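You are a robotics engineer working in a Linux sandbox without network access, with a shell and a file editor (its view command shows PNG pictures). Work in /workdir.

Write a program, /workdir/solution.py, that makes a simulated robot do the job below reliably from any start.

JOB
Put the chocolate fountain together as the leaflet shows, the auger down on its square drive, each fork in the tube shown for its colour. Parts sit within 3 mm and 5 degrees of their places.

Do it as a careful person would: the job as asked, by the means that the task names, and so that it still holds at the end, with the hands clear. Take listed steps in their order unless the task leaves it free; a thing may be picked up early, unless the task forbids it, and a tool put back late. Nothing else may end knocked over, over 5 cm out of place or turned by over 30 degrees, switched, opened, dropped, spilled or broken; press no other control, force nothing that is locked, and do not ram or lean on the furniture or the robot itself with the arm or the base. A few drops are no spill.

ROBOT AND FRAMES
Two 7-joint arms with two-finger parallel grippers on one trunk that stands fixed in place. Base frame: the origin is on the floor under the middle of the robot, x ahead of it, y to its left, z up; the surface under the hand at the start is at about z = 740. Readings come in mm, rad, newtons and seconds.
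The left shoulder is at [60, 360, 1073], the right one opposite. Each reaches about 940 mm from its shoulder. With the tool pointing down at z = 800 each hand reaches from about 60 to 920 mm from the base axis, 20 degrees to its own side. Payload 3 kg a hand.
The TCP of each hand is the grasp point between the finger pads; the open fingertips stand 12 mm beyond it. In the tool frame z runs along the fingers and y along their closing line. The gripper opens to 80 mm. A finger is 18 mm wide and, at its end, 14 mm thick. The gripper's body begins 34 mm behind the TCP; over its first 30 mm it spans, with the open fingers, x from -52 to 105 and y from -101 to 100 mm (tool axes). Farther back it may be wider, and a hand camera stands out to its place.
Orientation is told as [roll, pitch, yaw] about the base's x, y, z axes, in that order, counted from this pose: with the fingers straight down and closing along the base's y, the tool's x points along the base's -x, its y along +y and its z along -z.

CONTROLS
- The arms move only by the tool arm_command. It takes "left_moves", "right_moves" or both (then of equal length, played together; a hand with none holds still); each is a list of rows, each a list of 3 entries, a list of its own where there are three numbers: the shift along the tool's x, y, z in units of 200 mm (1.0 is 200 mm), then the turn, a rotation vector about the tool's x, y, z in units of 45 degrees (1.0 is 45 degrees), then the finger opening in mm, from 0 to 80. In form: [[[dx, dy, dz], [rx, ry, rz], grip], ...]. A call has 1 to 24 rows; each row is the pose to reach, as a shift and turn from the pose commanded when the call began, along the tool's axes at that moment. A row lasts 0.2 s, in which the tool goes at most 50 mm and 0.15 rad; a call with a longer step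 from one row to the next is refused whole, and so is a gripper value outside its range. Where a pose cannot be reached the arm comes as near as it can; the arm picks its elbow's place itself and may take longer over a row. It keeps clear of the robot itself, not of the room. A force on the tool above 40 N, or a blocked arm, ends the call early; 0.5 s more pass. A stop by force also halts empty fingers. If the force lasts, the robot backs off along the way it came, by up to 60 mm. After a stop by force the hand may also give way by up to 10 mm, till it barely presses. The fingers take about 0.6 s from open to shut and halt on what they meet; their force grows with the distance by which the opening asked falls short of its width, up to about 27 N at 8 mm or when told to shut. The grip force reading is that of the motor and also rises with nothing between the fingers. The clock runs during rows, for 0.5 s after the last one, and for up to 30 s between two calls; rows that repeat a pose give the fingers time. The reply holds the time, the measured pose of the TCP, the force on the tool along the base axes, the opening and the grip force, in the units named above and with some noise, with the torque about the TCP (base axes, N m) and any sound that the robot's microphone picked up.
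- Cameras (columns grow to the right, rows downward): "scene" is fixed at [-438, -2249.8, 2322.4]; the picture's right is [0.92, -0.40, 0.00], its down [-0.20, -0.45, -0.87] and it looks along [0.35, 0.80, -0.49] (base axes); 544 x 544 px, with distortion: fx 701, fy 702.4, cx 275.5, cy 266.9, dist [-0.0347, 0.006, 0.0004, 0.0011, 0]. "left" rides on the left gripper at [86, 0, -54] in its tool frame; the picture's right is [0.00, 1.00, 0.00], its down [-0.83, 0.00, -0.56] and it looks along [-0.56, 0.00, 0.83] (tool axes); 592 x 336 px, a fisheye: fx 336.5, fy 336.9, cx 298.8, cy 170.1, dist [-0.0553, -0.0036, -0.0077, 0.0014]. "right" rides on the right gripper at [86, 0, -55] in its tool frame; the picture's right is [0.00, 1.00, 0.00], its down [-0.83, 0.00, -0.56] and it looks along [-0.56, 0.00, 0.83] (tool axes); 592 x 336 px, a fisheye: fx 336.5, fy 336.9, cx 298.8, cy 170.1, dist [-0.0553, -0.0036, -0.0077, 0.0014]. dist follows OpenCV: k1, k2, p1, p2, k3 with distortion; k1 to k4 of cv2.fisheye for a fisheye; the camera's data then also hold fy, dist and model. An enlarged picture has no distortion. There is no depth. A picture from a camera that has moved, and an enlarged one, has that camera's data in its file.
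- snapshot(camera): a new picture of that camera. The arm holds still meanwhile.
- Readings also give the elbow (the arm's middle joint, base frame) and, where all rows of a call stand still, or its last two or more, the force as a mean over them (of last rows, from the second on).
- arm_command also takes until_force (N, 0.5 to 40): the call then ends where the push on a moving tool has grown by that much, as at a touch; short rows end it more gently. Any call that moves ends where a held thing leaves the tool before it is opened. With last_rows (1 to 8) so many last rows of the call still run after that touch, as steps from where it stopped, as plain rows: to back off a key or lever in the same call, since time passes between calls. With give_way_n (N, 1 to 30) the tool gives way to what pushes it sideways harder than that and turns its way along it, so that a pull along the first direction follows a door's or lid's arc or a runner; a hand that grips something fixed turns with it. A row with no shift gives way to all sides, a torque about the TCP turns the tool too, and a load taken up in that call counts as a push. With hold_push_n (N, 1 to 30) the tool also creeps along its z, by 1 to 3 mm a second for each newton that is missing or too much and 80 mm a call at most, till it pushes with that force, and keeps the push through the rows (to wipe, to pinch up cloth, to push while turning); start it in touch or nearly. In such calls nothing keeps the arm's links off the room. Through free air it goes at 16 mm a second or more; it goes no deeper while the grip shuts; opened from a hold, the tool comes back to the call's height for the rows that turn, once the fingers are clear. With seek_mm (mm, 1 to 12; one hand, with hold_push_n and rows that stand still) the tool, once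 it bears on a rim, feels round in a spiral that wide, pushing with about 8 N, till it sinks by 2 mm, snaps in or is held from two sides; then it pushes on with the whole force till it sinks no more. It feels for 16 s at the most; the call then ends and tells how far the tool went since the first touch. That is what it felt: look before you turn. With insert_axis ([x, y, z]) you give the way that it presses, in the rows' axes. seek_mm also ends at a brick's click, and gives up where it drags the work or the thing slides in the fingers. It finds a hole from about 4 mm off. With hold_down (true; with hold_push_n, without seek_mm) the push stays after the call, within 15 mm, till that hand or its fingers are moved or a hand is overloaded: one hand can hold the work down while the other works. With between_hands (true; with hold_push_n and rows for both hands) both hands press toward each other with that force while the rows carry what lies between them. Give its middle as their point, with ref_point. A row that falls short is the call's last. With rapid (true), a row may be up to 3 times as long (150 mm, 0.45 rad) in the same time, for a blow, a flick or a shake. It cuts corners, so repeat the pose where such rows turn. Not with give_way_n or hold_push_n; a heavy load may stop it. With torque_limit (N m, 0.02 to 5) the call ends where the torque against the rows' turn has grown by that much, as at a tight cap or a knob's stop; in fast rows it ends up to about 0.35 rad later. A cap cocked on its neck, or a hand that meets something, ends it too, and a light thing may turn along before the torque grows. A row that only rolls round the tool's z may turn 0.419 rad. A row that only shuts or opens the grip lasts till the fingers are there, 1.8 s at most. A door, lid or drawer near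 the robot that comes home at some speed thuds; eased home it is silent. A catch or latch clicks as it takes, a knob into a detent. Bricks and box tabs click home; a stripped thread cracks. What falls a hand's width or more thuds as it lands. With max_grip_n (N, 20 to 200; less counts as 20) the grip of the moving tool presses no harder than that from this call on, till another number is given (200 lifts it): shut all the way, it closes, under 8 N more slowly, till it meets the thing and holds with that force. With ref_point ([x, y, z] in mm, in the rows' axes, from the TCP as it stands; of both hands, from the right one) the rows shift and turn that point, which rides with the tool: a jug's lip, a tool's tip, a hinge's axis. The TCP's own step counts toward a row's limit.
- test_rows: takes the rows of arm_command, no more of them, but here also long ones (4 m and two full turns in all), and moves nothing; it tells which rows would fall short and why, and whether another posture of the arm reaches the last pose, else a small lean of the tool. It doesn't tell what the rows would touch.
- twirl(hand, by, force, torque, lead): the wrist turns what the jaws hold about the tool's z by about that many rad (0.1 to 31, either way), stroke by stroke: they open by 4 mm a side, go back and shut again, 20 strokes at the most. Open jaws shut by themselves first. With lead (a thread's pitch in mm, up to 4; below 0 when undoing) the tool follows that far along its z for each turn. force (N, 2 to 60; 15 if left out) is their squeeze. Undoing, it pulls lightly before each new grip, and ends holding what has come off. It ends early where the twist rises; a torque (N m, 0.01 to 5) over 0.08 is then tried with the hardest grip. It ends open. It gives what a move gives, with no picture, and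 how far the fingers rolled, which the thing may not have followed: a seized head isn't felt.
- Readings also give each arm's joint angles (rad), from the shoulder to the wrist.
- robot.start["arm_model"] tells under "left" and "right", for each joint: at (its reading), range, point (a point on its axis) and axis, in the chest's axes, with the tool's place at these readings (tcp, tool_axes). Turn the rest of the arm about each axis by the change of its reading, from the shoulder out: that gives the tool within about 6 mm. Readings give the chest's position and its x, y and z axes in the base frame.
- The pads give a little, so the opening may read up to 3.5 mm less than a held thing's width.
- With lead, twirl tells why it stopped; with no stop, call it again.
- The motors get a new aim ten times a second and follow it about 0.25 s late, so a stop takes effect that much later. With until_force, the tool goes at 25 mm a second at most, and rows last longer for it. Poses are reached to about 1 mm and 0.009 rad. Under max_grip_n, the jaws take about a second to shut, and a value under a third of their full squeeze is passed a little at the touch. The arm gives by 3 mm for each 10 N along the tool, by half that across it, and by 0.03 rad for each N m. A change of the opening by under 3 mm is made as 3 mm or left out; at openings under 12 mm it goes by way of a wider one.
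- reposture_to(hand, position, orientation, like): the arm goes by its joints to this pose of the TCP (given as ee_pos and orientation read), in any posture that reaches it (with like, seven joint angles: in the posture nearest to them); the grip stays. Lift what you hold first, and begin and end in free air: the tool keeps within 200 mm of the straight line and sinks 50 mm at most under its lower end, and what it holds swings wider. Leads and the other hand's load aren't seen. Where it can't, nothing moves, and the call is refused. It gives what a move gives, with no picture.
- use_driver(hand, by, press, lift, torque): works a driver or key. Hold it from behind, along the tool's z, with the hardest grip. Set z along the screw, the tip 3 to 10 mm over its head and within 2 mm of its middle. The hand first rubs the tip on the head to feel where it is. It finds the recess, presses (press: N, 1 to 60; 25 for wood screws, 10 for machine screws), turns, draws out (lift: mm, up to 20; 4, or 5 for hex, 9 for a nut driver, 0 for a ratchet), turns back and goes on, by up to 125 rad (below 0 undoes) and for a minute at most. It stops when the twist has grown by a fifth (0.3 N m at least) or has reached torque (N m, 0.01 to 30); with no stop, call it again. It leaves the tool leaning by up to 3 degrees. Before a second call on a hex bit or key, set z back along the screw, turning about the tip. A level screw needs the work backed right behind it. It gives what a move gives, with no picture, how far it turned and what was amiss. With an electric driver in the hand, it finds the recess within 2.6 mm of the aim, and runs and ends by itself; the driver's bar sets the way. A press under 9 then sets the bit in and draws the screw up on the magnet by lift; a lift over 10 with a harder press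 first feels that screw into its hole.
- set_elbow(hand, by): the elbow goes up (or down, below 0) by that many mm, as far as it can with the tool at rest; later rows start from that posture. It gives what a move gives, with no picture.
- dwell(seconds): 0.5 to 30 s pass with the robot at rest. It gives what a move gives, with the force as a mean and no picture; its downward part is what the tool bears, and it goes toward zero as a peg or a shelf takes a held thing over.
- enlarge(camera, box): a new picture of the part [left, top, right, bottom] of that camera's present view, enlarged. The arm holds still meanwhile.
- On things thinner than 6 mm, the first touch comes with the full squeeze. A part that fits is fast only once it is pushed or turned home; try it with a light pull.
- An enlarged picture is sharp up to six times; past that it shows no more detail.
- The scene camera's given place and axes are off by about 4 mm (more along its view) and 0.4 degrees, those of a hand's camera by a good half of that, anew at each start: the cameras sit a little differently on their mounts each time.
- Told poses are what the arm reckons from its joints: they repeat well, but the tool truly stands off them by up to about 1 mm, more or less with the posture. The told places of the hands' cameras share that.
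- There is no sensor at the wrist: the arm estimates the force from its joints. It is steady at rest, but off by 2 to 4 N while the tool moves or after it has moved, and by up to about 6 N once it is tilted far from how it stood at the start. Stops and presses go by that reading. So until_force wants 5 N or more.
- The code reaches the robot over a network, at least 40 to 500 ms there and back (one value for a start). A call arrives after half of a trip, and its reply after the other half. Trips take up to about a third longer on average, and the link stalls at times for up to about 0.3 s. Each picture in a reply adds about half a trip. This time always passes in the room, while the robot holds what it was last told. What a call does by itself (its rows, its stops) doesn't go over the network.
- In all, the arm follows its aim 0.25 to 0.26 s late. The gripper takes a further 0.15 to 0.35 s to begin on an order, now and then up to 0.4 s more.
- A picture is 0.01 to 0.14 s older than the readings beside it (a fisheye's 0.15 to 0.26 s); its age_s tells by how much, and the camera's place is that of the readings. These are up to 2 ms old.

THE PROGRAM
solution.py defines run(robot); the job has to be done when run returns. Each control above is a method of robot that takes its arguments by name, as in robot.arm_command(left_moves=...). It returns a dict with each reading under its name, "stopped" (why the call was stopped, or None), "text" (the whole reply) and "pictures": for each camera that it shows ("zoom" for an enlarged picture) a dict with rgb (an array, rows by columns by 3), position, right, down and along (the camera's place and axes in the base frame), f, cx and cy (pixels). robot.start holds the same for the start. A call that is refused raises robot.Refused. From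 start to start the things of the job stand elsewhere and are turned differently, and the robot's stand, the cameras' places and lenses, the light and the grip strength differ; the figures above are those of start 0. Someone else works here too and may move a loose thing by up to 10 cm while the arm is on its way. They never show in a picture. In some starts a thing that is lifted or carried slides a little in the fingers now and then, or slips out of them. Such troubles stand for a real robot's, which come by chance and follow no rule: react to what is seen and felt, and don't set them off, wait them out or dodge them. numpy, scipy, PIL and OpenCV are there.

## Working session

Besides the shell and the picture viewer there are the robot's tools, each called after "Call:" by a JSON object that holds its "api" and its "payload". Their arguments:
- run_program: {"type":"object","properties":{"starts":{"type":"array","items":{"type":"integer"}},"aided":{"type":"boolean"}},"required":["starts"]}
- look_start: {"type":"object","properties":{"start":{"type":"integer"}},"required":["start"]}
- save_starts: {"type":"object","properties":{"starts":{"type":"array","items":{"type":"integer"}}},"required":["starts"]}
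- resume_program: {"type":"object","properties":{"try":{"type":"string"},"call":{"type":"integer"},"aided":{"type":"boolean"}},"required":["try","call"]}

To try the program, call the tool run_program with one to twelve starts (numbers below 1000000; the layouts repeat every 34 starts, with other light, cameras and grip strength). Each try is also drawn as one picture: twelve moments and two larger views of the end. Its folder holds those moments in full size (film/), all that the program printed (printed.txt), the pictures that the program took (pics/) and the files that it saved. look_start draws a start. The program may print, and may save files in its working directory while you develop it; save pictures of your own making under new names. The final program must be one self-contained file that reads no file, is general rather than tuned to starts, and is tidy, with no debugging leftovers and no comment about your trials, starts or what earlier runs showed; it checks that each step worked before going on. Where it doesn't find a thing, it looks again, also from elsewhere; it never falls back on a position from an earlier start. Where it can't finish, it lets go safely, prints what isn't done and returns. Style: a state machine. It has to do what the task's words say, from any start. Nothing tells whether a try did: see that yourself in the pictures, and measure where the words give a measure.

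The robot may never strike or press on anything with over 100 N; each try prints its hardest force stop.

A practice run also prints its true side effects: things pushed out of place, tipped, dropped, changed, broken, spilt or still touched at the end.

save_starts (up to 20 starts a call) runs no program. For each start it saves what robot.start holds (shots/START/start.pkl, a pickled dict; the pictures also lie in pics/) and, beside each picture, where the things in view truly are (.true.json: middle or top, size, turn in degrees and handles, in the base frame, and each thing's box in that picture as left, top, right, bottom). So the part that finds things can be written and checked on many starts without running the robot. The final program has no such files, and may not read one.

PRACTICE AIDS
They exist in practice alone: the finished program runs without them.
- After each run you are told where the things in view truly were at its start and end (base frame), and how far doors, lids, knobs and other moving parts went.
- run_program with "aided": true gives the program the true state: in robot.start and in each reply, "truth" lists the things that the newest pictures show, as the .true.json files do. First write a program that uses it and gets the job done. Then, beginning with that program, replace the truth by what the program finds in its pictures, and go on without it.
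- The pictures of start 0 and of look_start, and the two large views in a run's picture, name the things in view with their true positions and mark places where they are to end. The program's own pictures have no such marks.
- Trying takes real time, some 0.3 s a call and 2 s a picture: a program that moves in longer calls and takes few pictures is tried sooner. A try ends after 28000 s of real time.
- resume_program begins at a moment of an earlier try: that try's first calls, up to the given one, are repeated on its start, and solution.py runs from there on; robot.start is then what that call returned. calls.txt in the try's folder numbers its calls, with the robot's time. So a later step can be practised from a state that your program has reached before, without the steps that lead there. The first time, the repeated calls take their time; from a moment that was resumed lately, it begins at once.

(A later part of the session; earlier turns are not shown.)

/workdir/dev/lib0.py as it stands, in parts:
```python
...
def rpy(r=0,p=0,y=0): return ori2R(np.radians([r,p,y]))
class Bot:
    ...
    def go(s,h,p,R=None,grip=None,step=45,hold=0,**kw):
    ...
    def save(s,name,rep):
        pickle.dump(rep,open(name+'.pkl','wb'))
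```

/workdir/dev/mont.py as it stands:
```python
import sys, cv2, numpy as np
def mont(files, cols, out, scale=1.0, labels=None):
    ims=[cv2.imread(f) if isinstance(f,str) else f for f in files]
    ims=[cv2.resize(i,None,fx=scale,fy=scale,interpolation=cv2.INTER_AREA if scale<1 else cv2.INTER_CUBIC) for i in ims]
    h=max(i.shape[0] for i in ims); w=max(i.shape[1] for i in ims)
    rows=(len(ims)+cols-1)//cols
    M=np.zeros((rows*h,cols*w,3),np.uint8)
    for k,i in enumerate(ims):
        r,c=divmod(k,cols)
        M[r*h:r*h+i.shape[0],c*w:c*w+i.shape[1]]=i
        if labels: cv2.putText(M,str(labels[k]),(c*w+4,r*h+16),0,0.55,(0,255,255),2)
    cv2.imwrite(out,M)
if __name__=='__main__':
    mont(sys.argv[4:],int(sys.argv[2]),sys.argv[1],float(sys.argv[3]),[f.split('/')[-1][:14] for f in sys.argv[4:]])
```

Call:
{"api": "run_program", "payload": {"starts": [0], "aided": true}}

```text
start 0: the program ran to its end; ended at 4 s after 4 calls; force stops 0; side effects: none; picture: runs/004_start0/film.png
truly, at the start (base frame, mm): fountain base middle [632.0, -37.0, 797.0], turned 172.0 degrees; fountain basin middle [543.0, 193.0, 760.0], turned -7.0 degrees; riser tube middle [874.0, -337.0, 774.0], turned 44.0 degrees; large tier middle [425.0, 450.0, 758.0], turned -69.0 degrees; riser tube middle [807.0, -140.0, 774.0], turned 0.0 degrees; medium tier middle [860.0, 437.0, 757.0], turned 52.0 degrees; riser tube middle [510.0, -300.0, 774.0], turned -83.0 degrees; small tier middle [793.0, 207.0, 756.0], turned -91.0 degrees; fountain crown middle [723.0, 114.0, 756.0], turned 174.0 degrees; auger middle [718.0, 300.0, 850.0], turned -118.0 degrees; dipping fork middle [667.0, -263.0, 760.0], turned -79.0 degrees; dipping fork middle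 [652.0, -192.0, 760.0], turned -79.0 degrees; dipping fork middle [674.0, -298.0, 760.0], turned -79.0 degrees; dipping fork middle [659.0, -228.0, 760.0], turned -79.0 degrees; fork rest middle [651.0, -248.0, 749.0], turned -79.0 degrees; door slab middle [581.0, -495.0, 774.0], turned -90.0 degrees
truly, at the end (base frame, mm): fountain base middle [632.0, -37.0, 797.0], turned 172.0 degrees; fountain basin middle [543.0, 193.0, 760.0], turned -7.0 degrees; riser tube middle [874.0, -337.0, 774.0], turned 44.0 degrees; large tier middle [425.0, 450.0, 758.0], turned -69.0 degrees; riser tube middle [807.0, -140.0, 774.0], turned 0.0 degrees; medium tier middle [860.0, 437.0, 757.0], turned 52.0 degrees; riser tube middle [510.0, -300.0, 774.0], turned -83.0 degrees; small tier middle [793.0, 207.0, 756.0], turned -91.0 degrees; fountain crown middle [723.0, 114.0, 756.0], turned 174.0 degrees; auger middle [718.0, 300.0, 850.0], turned -118.0 degrees; dipping fork middle [667.0, -263.0, 760.0], turned -79.0 degrees; dipping fork middle [652.0, -192.0, 760.0], turned -79.0 degrees; dipping fork middle [674.0, -298.0, 760.0], turned -79.0 degrees; dipping fork middle [659.0, -228.0, 760.0], turned -79.0 degrees; leaflet middle [981.0, 45.0, 873.0], turned -91.0 degrees; narrow pot middle [718.0, 300.0, 777.0], turned -118.0 degrees
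left go [ 600  350 1150] -> [ 599.7  350.3 1150.4] [-0.1  0.1  0. ] F [-2.5, -1.4, -0.1] T [0.08, -0.14, -0.04] op 80.0 0.1 stop None pics [] t 1.6
time: 1.6
left_ee_pos: [599.7, 350.3, 1150.4]
left_orientation: [-0.002, 0.002, 0.0]
left_contact_force: [-2.5, -1.4, -0.1]
left_wrist_torque: [0.08, -0.14, -0.04]
left_opening: 80.0
left_gripper_force: 0.1
left_joint angles: [0.016, -0.066, 0.002, 1.943, 0.002, 1.267, 0.016]
left_elbow: [121.0, 358.8, 1394.0]
right_ee_pos: [530.5, -271.8, 1044.7]
right_orientation: [0.0, -0.002, 0.0]
right_contact_force: [-0.5, -0.5, 0.1]
right_wrist_torque: [0.03, -0.21, -0.02]
right_opening: 80.0
right_gripper_force: 0.0
right_joint angles: [0.091, -0.175, 0.093, 2.34, 0.019, 0.976, 0.171]
right_elbow: [84.9, -350.2, 1398.1]
left joints allow a turn about the tool's z of: [3.665, -1.92]
chest position: [-0.3, -0.1, 1072.9]
chest axes: [[1.0, 0.0, 0.0001], [0.0, 1.0, 0.0001], [-0.0001, -0.0001, 1.0]]
dict_keys(['stopped', 'text', 'time', 'left_ee_pos', 'left_orientation', 'left_contact_force', 'left_wrist_torque', 'left_opening', 'left_gripper_force', 'left_joint angles', 'left_elbow', 'right_ee_pos', 'right_orientation', 'right_contact_force', 'right_wrist_torque', 'right_opening', 'right_gripper_force', 'right_joint angles', 'right_elbow', "left joints allow a turn about the tool's z of", 'chest position', 'chest axes', 'truth', 'pictures'])
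right go [ 720   20 1080] -> [ 719.9   19.4 1080.2] [  0.1 -24.6   0. ] F [-1.8, -1.5, -1.5] T [0.14, -0.2, -0.17] op 80.0 0.0 stop None pics [] t 3.9
taken
1.09 times; it has an f, cx and cy of its own {'position': array([ 619.5,   20.3, 1093.1]), 'right': array([-0.0022,  1.    ,  0.0042]), 'down': array([ 0.5147, -0.0025,  0.8573]), 'along': array([ 0.8573,  0.004 , -0.5147]), 'f': 368.1, 'cx': 293.2, 'cy': 299.9, 'age_s': 0.203, 'rgb': (592, 592, 3)}
```

```bash
cd /workdir; ls -R runs/004_start0; cat runs/004_start0/calls.txt; python3 -c "
import cv2,glob
f=sorted(glob.glob('runs/004_start0/pics/*zoom*.png'))[-1]
im=cv2.imread(f); cv2.imwrite('v/a.png',cv2.resize(im[::-1,::-1],None,fx=1.6,fy=1.6,interpolation=cv2.INTER_CUBIC))"
```

```text
runs/004_start0:
a.pkl
b.pkl
calls.txt
film
film.png
pics
printed.txt
solution.py

runs/004_start0/film:
00_0s.png
01_0s.png
02_0s.png
03_0s.png
04_0s.png
05_0s.png
06_4s.png
07_4s.png
08_4s.png
09_4s.png
10_4s.png
11_4s.png

runs/004_start0/pics:
000_left.json
000_left.png
000_right.json
000_right.png
000_scene.json
000_scene.png
003_right.json
003_right.png
004_zoom.json
004_zoom.png
1 1.6 s arm_command
2 3.9 s arm_command
3 4.0 s snapshot
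4 4.2 s enlarge
```

View /workdir/v/a.png

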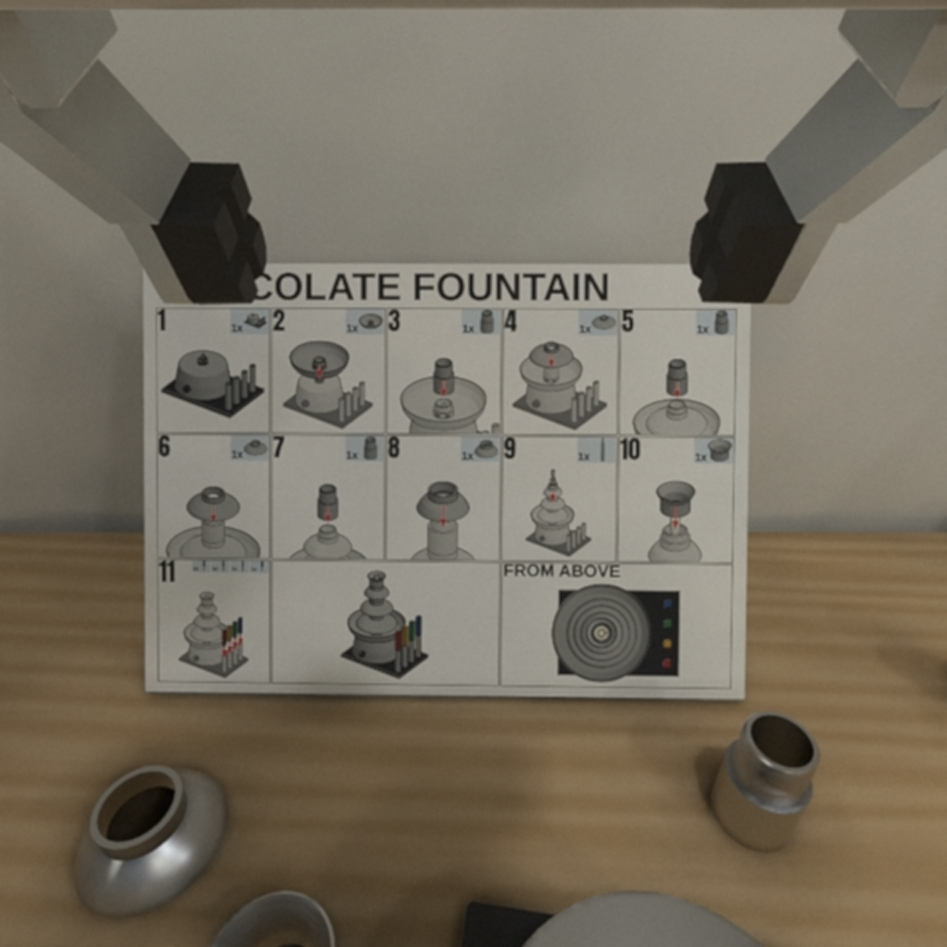

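```bash
cd /workdir; cat >> dev/lib0.py <<'E'
import cv2
def project(c,P):
    P=np.asarray(P,float).reshape(-1,3)-np.array(c['position'])
    x=P@np.array(c['right']); y=P@np.array(c['down']); z=P@np.array(c['along'])
    fx=c['f']; fy=c.get('fy',fx)
    if c.get('model')=='fisheye':
        r=np.hypot(x,y)+1e-12; th=np.arctan2(r,z); k=c['dist']
        d=th*(1+k[0]*th**2+k[1]*th**4+k[2]*th**6+k[3]*th**8)
        return np.c_[fx*d*x/r+c['cx'],fy*d*y/r+c['cy']]
    x=x/z;y=y/z
    if c.get('model')=='radial':
        k1,k2,p1,p2,k3=c['dist']; r2=x*x+y*y; g=1+k1*r2+k2*r2**2+k3*r2**3
        x,y=x*g+2*p1*x*y+p2*(r2+2*x*x), y*g+p1*(r2+2*y*y)+2*p2*x*y
    return np.c_[fx*x+c['cx'],fy*y+c['cy']]
def zoom_at(b,h,P,rad,name):
    c=b.r.snapshot(camera=h)['pictures'][h] if not getattr(b,'cam',None) else b.cam
    uv=project(c,P)[0]; d=np.linalg.norm(np.array(P)-c['position']); w=c['f']*rad/d
    box=[int(uv[0]-w),int(uv[1]-w),int(uv[0]+w),int(uv[1]+w)]
    box=[max(0,box[0]),max(0,box[1]),min(592,box[2]),min(336,box[3])]
    r=b.r.enlarge(camera=h,box=box); print(name,box,r['text']); b.save(name,r); return r
def aim(P,dist,elev,yaw):
    # tool pose so that the camera looks at P from dist, elev degrees above level, heading yaw
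    R=rpy(0,-(55.8-elev),yaw)
    al=R@np.array([-0.5623,0,0.827]); cam=np.array(P)-al*dist
    return cam-R@np.array([86,0,-54.5]),R
E
cat > dev/e1.py <<'E'
def run(robot):
    b=Bot(robot)
    b.go('left',[500,450,1150],rpy())
    b.go('right',[760,20,1030],rpy(0,-25,0))
    b.cam=robot.snapshot(camera='right')['pictures']['right']
    for k,P in enumerate([[990,150,900],[990,40,900],[990,-70,900],[960,150,800],[960,40,790],[950,-60,790]]):
        zoom_at(b,'right',P,80,f'leaf{k}')
    b.cam=None
    b.go('right',[600,-100,1100],rpy())
    for nm,P,rad,views in [('base',[632,-37,800],140,[(350,75,0),(380,35,0),(380,35,70)]),('drive',[640,-37,840],45,[]),('riser',[510,-300,775],50,[(300,80,0),(250,30,0)]),('forks',[651,-248,760],100,[(300,80,0),(300,40,0),(300,35,-70)])]:
        for j,v in enumerate(views):
            p,R=aim(P,*v); b.go('right',p,R); zoom_at(b,'right',P,rad,f'{nm}{j}')
            if nm=='base': zoom_at(b,'right',[660,-41,835],40,f'drive{j}')
    b.go('right',[500,-400,1100],rpy())
    for nm,P,rad,views in [('basin',[543,193,760],110,[(330,80,0),(330,35,0)]),('large',[425,450,758],80,[(330,80,0),(330,50,0)]),('crown',[723,114,756],45,[(330,70,0),(330,35,0)]),('small',[793,207,756],55,[(380,70,0),(380,40,0)]),('auger',[718,300,850],125,[(400,35,0),(350,70,0)])]:
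        for j,v in enumerate(views):
            p,R=aim(P,*v); b.go('left',p,R); zoom_at(b,'left',P,rad,f'{nm}{j}')
            if nm=='auger':
                zoom_at(b,'left',[718,300,930],45,f'augtop{j}')
                zoom_at(b,'left',[718,300,790],55,f'augbot{j}')
E
cat dev/lib0.py dev/e1.py > solution.py
```

```text
(no output)
```

Call:
{"api": "run_program", "payload": {"starts": [0], "aided": true}}

```text
start 0: the program ran to its end; ended at 70 s after 79 calls; force stops 0; side effects: none; picture: runs/005_start0/film.png
truly, at the start (base frame, mm): fountain base middle [632.0, -37.0, 797.0], turned 172.0 degrees; fountain basin middle [543.0, 193.0, 760.0], turned -7.0 degrees; riser tube middle [874.0, -337.0, 774.0], turned 44.0 degrees; large tier middle [425.0, 450.0, 758.0], turned -69.0 degrees; riser tube middle [807.0, -140.0, 774.0], turned 0.0 degrees; medium tier middle [860.0, 437.0, 757.0], turned 52.0 degrees; riser tube middle [510.0, -300.0, 774.0], turned -83.0 degrees; small tier middle [793.0, 207.0, 756.0], turned -91.0 degrees; fountain crown middle [723.0, 114.0, 756.0], turned 174.0 degrees; auger middle [718.0, 300.0, 850.0], turned -118.0 degrees; dipping fork middle [667.0, -263.0, 760.0], turned -79.0 degrees; dipping fork middle [652.0, -192.0, 760.0], turned -79.0 degrees; dipping fork middle [674.0, -298.0, 760.0], turned -79.0 degrees; dipping fork middle [659.0, -228.0, 760.0], turned -79.0 degrees; fork rest middle [651.0, -248.0, 749.0], turned -79.0 degrees; door slab middle [581.0, -495.0, 774.0], turned -90.0 degrees
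truly, at the end (base frame, mm): fountain base middle [632.0, -37.0, 797.0], turned 172.0 degrees; fountain basin middle [543.0, 193.0, 760.0], turned -7.0 degrees; riser tube middle [874.0, -337.0, 774.0], turned 44.0 degrees; large tier middle [425.0, 450.0, 758.0], turned -69.0 degrees; riser tube middle [807.0, -140.0, 774.0], turned 0.0 degrees; medium tier middle [860.0, 437.0, 757.0], turned 52.0 degrees; riser tube middle [510.0, -300.0, 774.0], turned -83.0 degrees; small tier middle [793.0, 207.0, 756.0], turned -91.0 degrees; fountain crown middle [723.0, 114.0, 756.0], turned 174.0 degrees; auger middle [718.0, 300.0, 850.0], turned -118.0 degrees; dipping fork middle [667.0, -263.0, 760.0], turned -79.0 degrees; dipping fork middle [652.0, -192.0, 760.0], turned -79.0 degrees; dipping fork middle [674.0, -298.0, 760.0], turned -79.0 degrees; dipping fork middle [659.0, -228.0, 760.0], turned -79.0 degrees; narrow pot middle [718.0, 300.0, 777.0], turned -118.0 degrees; door slab middle [581.0, -495.0, 774.0], turned -90.0 degrees
9 194.2 999.9] [ 0.  24.   0.1] F [1.0, 0.5, 1.2] T [-0.09, 0.07, -0.1] op 80.0 0.1 stop None pics [] t 39.9
basin0 [184, 57, 408, 281] 2.41 times; it has an f, cx and cy of its own
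left go [372.4 193.  928.8] -> [372.2 192.5 930.6] [ -0.1 -20.8   0. ] F [-1.4, -0.1, 1.3] T [-0.05, -0.06, -0.1] op 80.0 0.1 stop None pics [] t 42.5
basin1 [186, 57, 410, 280] 2.41 times; it has an f, cx and cy of its own
left go [423.7 450.  998. ] -> [424.4 449.2 997.8] [ 0.1 24.3 -0.1] F [-0.6, -0.3, -0.6] T [-0.02, -0.05, 0.05] op 80.0 0.1 stop None pics [] t 45.8
large0 [217, 88, 380, 251] 3.46 times; it has an f, cx and cy of its own
left go [303.9 450.  965.2] -> [314.4 446.9 966.8] [ 0.9 -2.7 -6.2] F [33.6, -4.4, 2.5] T [0.7, 2.19, -3.22] op 80.0 0.0 stop None pics [] t 50.4
large1 [227, 90, 392, 255] 3.40 times; it has an f, cx and cy of its own
left go [680.1 114.  992.2] -> [ 700.2  159.8 1015.7] [-0.9 11.4  6.2] F [-2.3, -1.7, -1.7] T [0.15, -0.12, -0.02] op 80.0 0.1 stop None pics [] t 54.0
crown0 [212, 82, 299, 170] 6.38 times; it has an f, cx and cy of its own
left go [552.4 114.  924.8] -> [553.  113.7 924.6] [ -0.2 -21.1  -0.2] F [-0.7, -0.9, -0.4] T [0.08, 0.0, 0.04] op 80.0 0.1 stop None pics [] t 56.4
crown1 [254, 122, 345, 213] 6.41 times; it has an f, cx and cy of its own
left go [ 732.9  207.  1039.1] -> [ 733.9  205.8 1038.7] [-0.1 14.1  0. ] F [-0.4, 0.0, -0.4] T [-0.14, 0.13, -0.04] op 80.0 0.1 stop None pics [] t 59.5
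small0 [251, 120, 348, 217] 6.00 times; it has an f, cx and cy of its own
left go [599.4 207.  971.2] -> [599.2 207.7 971.8] [ -0.4 -15.8   0. ] F [-0.3, -0.6, -0.1] T [-0.02, 0.12, 0.06] op 80.0 0.0 stop None pics [] t 61.5
small1 [251, 121, 348, 218] 6.00 times; it has an f, cx and cy of its own
left go [ 490.  300. 1059.] -> [ 490.2  299.8 1060.5] [  0.1 -20.5   0. ] F [-1.5, -1.3, 0.2] T [0.06, -0.06, 0.04] op 80.0 0.0 stop None pics [] t 64.2
auger0 [193, 65, 402, 275] 2.60 times; it has an f, cx and cy of its own
augtop0 [256, 189, 340, 273] 6.56 times; it has an f, cx and cy of its own
augbot0 [255, 90, 340, 174] 6.56 times; it has an f, cx and cy of its own
left go [ 668.2  300.  1105. ] -> [ 667.6  299.  1104.5] [ 0.2 14.1  0.2] F [-0.6, -0.1, -0.2] T [0.01, 0.12, -0.07] op 80.0 0.1 stop None pics [] t 68.2
auger1 [178, 50, 417, 290] 2.21 times; it has an f, cx and cy of its own
augtop1 [243, 149, 352, 258] 5.23 times; it has an f, cx and cy of its own
augbot1 [252, 108, 343, 198] 6.37 times; it has an f, cx and cy of its own
```

```bash
cd /workdir; cat > dev/show.py <<'E'
import sys,pickle,cv2,numpy as np
sys.path.insert(0,'/workdir/dev')
from mont import mont
d=sys.argv[1]; out=sys.argv[2]; cols=int(sys.argv[3]); sc=float(sys.argv[4]); names=sys.argv[5:]
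ims=[]
for n in names:
    r=pickle.load(open(f'{d}/{n}.pkl','rb'))
    p=r['pictures'] if 'pictures' in r else {'a':r}
    c=list(p.values())[0]
    ims.append(np.ascontiguousarray(c['rgb'][::-1,::-1,::-1]))
mont(ims,cols,out,sc,names)
E
python3 dev/show.py runs/005_start0 v/a.png 3 1 leaf0 leaf1 leaf2 leaf3 leaf4 leaf5
python3 dev/show.py runs/005_start0 v/b.png 3 1 base0 base1 base2 drive0 drive1 drive2; head -30 runs/005_start0/printed.txt | cut -c1-220
```

```text
left go [ 500  450 1150] -> [ 499.9  450.1 1150.2] [-0.2  0.  -0.1] F [-2.1, -0.8, -0.5] T [0.05, -0.13, 0.05] op 80.0 0.0 stop None pics [] t 1.8
right go [ 760   20 1030] -> [ 760.3   19.3 1031. ] [  0.1 -25.   -0.4] F [-0.4, -0.4, 0.4] T [0.24, -0.08, -0.05] op 80.0 0.0 stop None pics [] t 4.3
leaf0 [344, 141, 485, 281] 3.31 times; it has an f, cx and cy of its own
leaf1 [242, 139, 392, 288] 3.66 times; it has an f, cx and cy of its own
leaf2 [143, 140, 288, 285] 3.50 times; it has an f, cx and cy of its own
leaf3 [341, 57, 473, 190] 3.61 times; it has an f, cx and cy of its own
leaf4 [247, 47, 384, 184] 4.01 times; it has an f, cx and cy of its own
leaf5 [160, 43, 297, 179] 3.76 times; it has an f, cx and cy of its own
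right go [ 600 -100 1100] -> [ 600.6  -99.6 1098.4] [-0.2 -0.2  0.5] F [-0.7, 0.1, -0.1] T [0.25, -0.31, -0.05] op 80.0 0.1 stop None pics [] t 8.3
right go [ 604.6  -37.  1058.3] -> [ 604.3  -38.  1060. ] [ 0.1 19.1 -0.1] F [-0.9, -0.5, -2.3] T [0.28, -0.13, -0.15] op 80.0 0.1 stop None pics [] t 10.3
base0 [164, 35, 433, 304] 1.91 times; it has an f, cx and cy of its own
drive0 [253, 165, 336, 248] 6.56 times; it has an f, cx and cy of its own
right go [420.4 -37.  997.5] -> [419.5 -37.6 997.9] [  0.1 -20.4   0.1] F [-0.6, -0.6, -0.8] T [0.03, -0.06, -0.19] op 80.0 0.1 stop None pics [] t 13.0
base1 [173, 47, 421, 295] 2.12 times; it has an f, cx and cy of its own
drive1 [259, 175, 328, 245] 6.56 times; it has an f, cx and cy of its own
right go [ 559.6 -235.8  997.5] -> [ 560.2 -235.2  998.4] [  0.  -20.9  69.9] F [-3.2, -1.3, -2.0] T [0.47, -0.32, 0.06] op 80.0 0.1 stop None pics [] t 17.1
base2 [174, 44, 423, 292] 2.11 times; it has an f, cx and cy of its own
drive2 [236, 161, 310, 234] 6.56 times; it has an f, cx and cy of its own
right go [ 513.9 -300.   985.5] -> [ 513.1 -299.1  984.8] [-0.2 23.8 -0.5] F [-2.6, 0.8, -0.1] T [0.23, -0.48, 0.02] op 80.0 0.0 stop None pics [] t 20.9
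riser0 [241, 112, 354, 225] 5.12 times; it has an f, cx and cy of its own
right go [ 394.6 -300.   888.3] -> [ 393.9 -301.7  889.1] [ -0.4 -25.7   0.4] F [-2.0, -0.5, -1.3] T [0.16, -0.23, -0.09] op 80.0 0.0 stop None pics [] t 25.4
riser1 [232, 102, 366, 237] 4.25 times; it has an f, cx and cy of its own
right go [ 654.9 -248.   970.5] -> [ 655.7 -248.8  971.1] [ 0.1 24.4  0.4] F [-1.6, -1.2, -1.6] T [0.46, -0.29, -0.09] op 80.0 0.0 stop None pics [] t 28.0
forks0 [185, 56, 409, 281] 2.40 times; it has an f, cx and cy of its own
right go [ 518.7 -248.   923.8] -> [ 518.6 -245.9  922.8] [  0.3 -16.   -0.3] F [0.1, -0.5, -1.4] T [0.32, -0.07, 0.08] op 80.0 0.1 stop None pics [] t 30.4
forks1 [182, 58, 407, 283] 2.39 times; it has an f, cx and cy of its own
right go [ 601.  -110.8  911.6] -> [ 600.4 -111.5  910.9] [  0.  -21.1 -70.4] F [-0.5, -1.2, -0.1] T [0.18, -0.15, 0.05] op 80.0 0.1 stop None pics [] t 33.2
forks2 [186, 58, 411, 283] 2.39 times; it has an f, cx and cy of its own
right go [ 500 -400 1100] -> [ 503.6 -399.8 1100.6] [0.2 0.2 0.4] F [-1.8, -1.8, -0.7] T [0.33, -0.27, -0.22] op 80.0 0.1 stop None pics [] t 37.1
left go [ 541.7  193.  1000. ] -> [541.9 194.2 999.9] [ 0.  24.   0.1] F [1.0, 0.5, 1.2] T [-0.09, 0.07, -0.1] op 80.0 0.1 stop None pics [] t 39.9
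```

View /workdir/v/a.png

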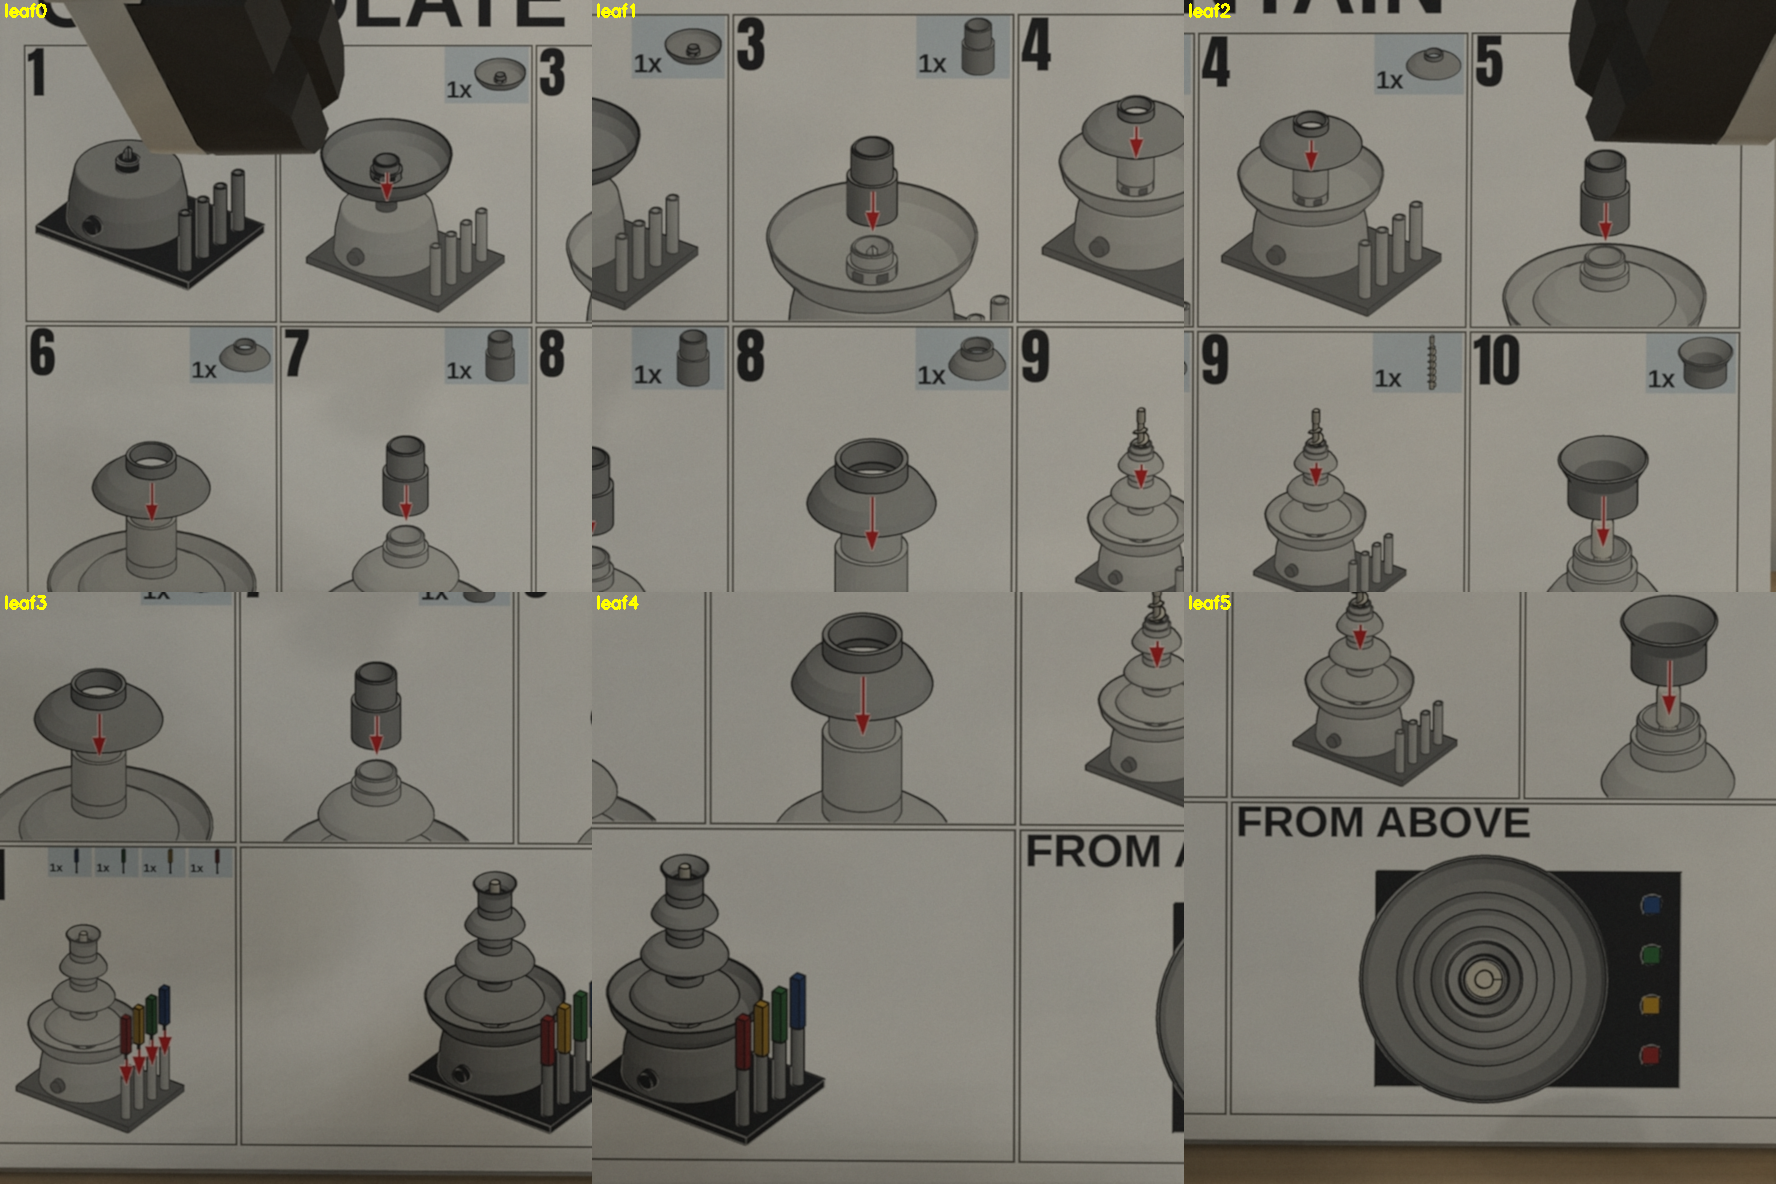

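View /workdir/v/b.png

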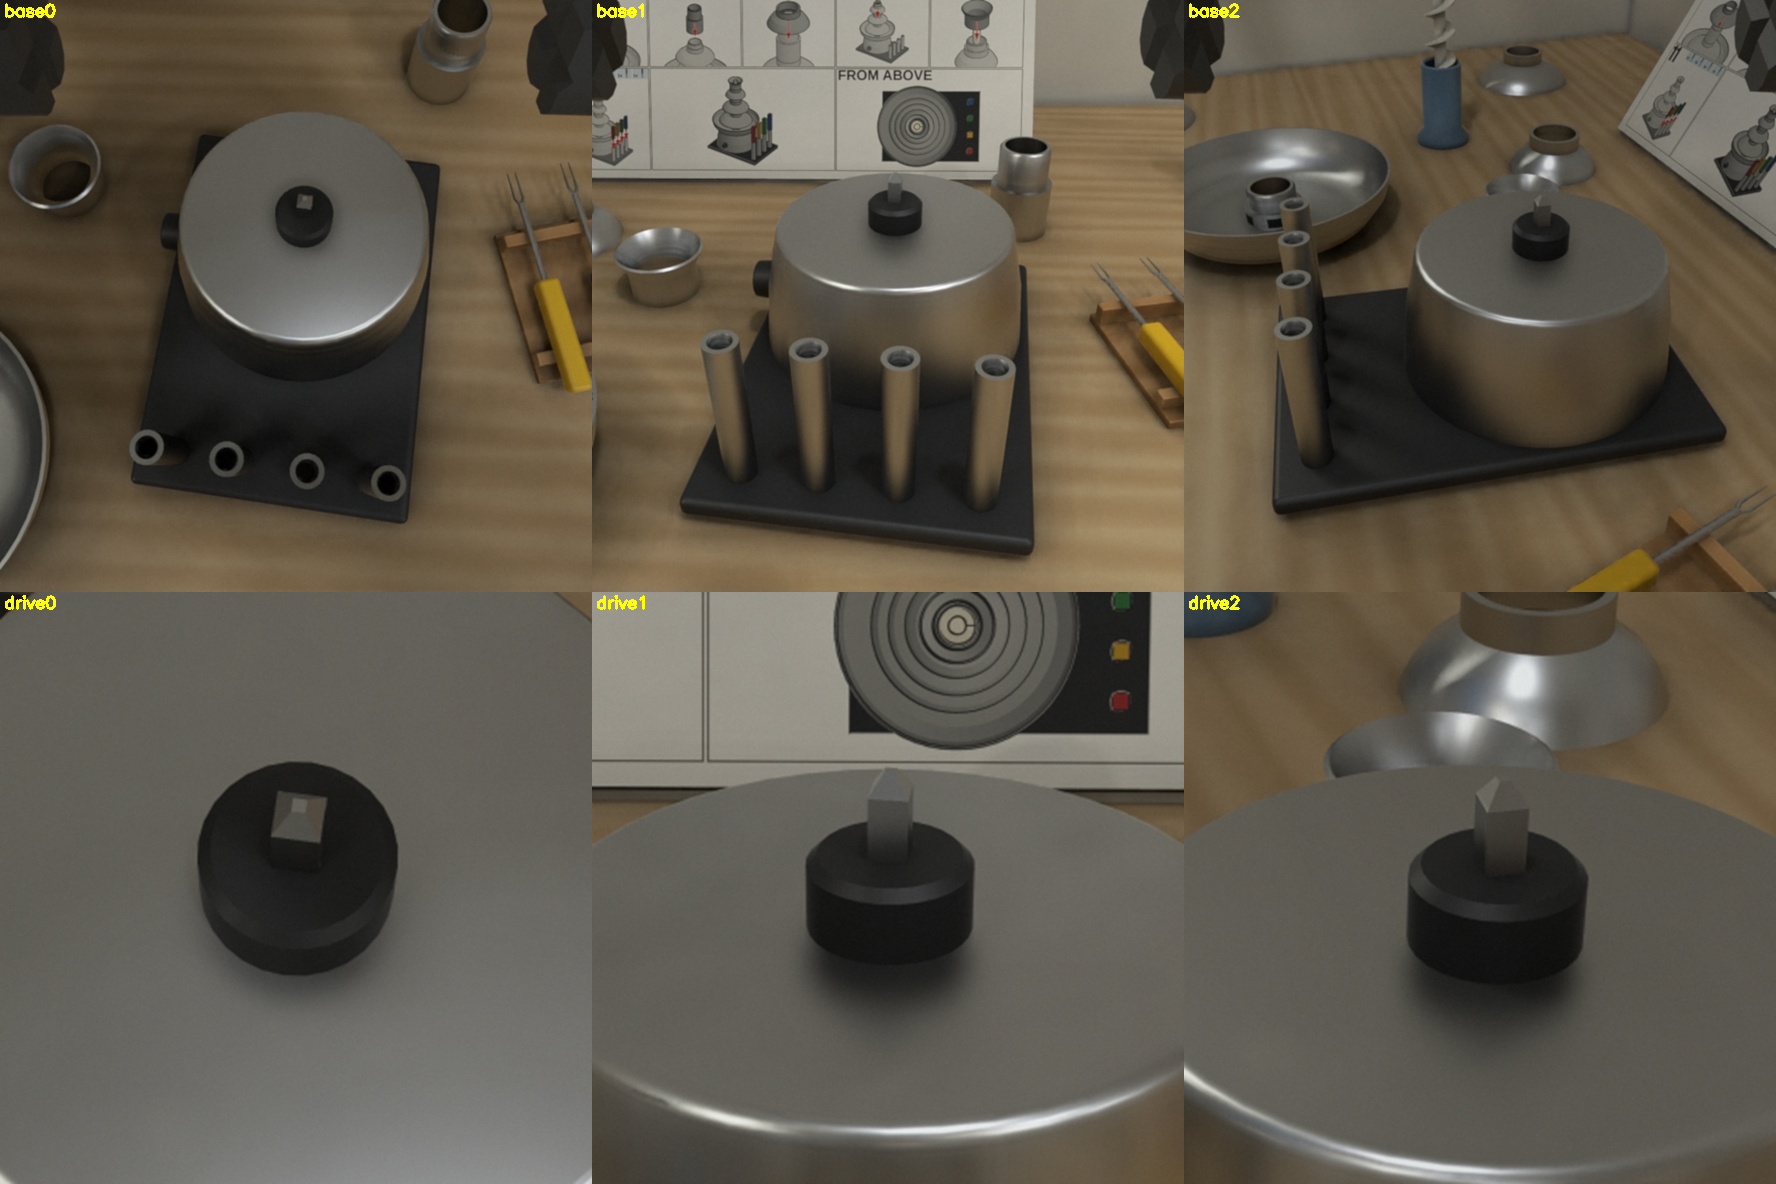

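```bash
cd /workdir; python3 dev/show.py runs/005_start0 v/a.png 3 1 riser0 riser1 forks0 forks1 forks2 basin0
python3 dev/show.py runs/005_start0 v/b.png 4 0.8 basin1 large0 large1 crown0 crown1 small0 small1 auger0 augtop0 augbot0 augtop1 augbot1
```

```text
(no output)
```

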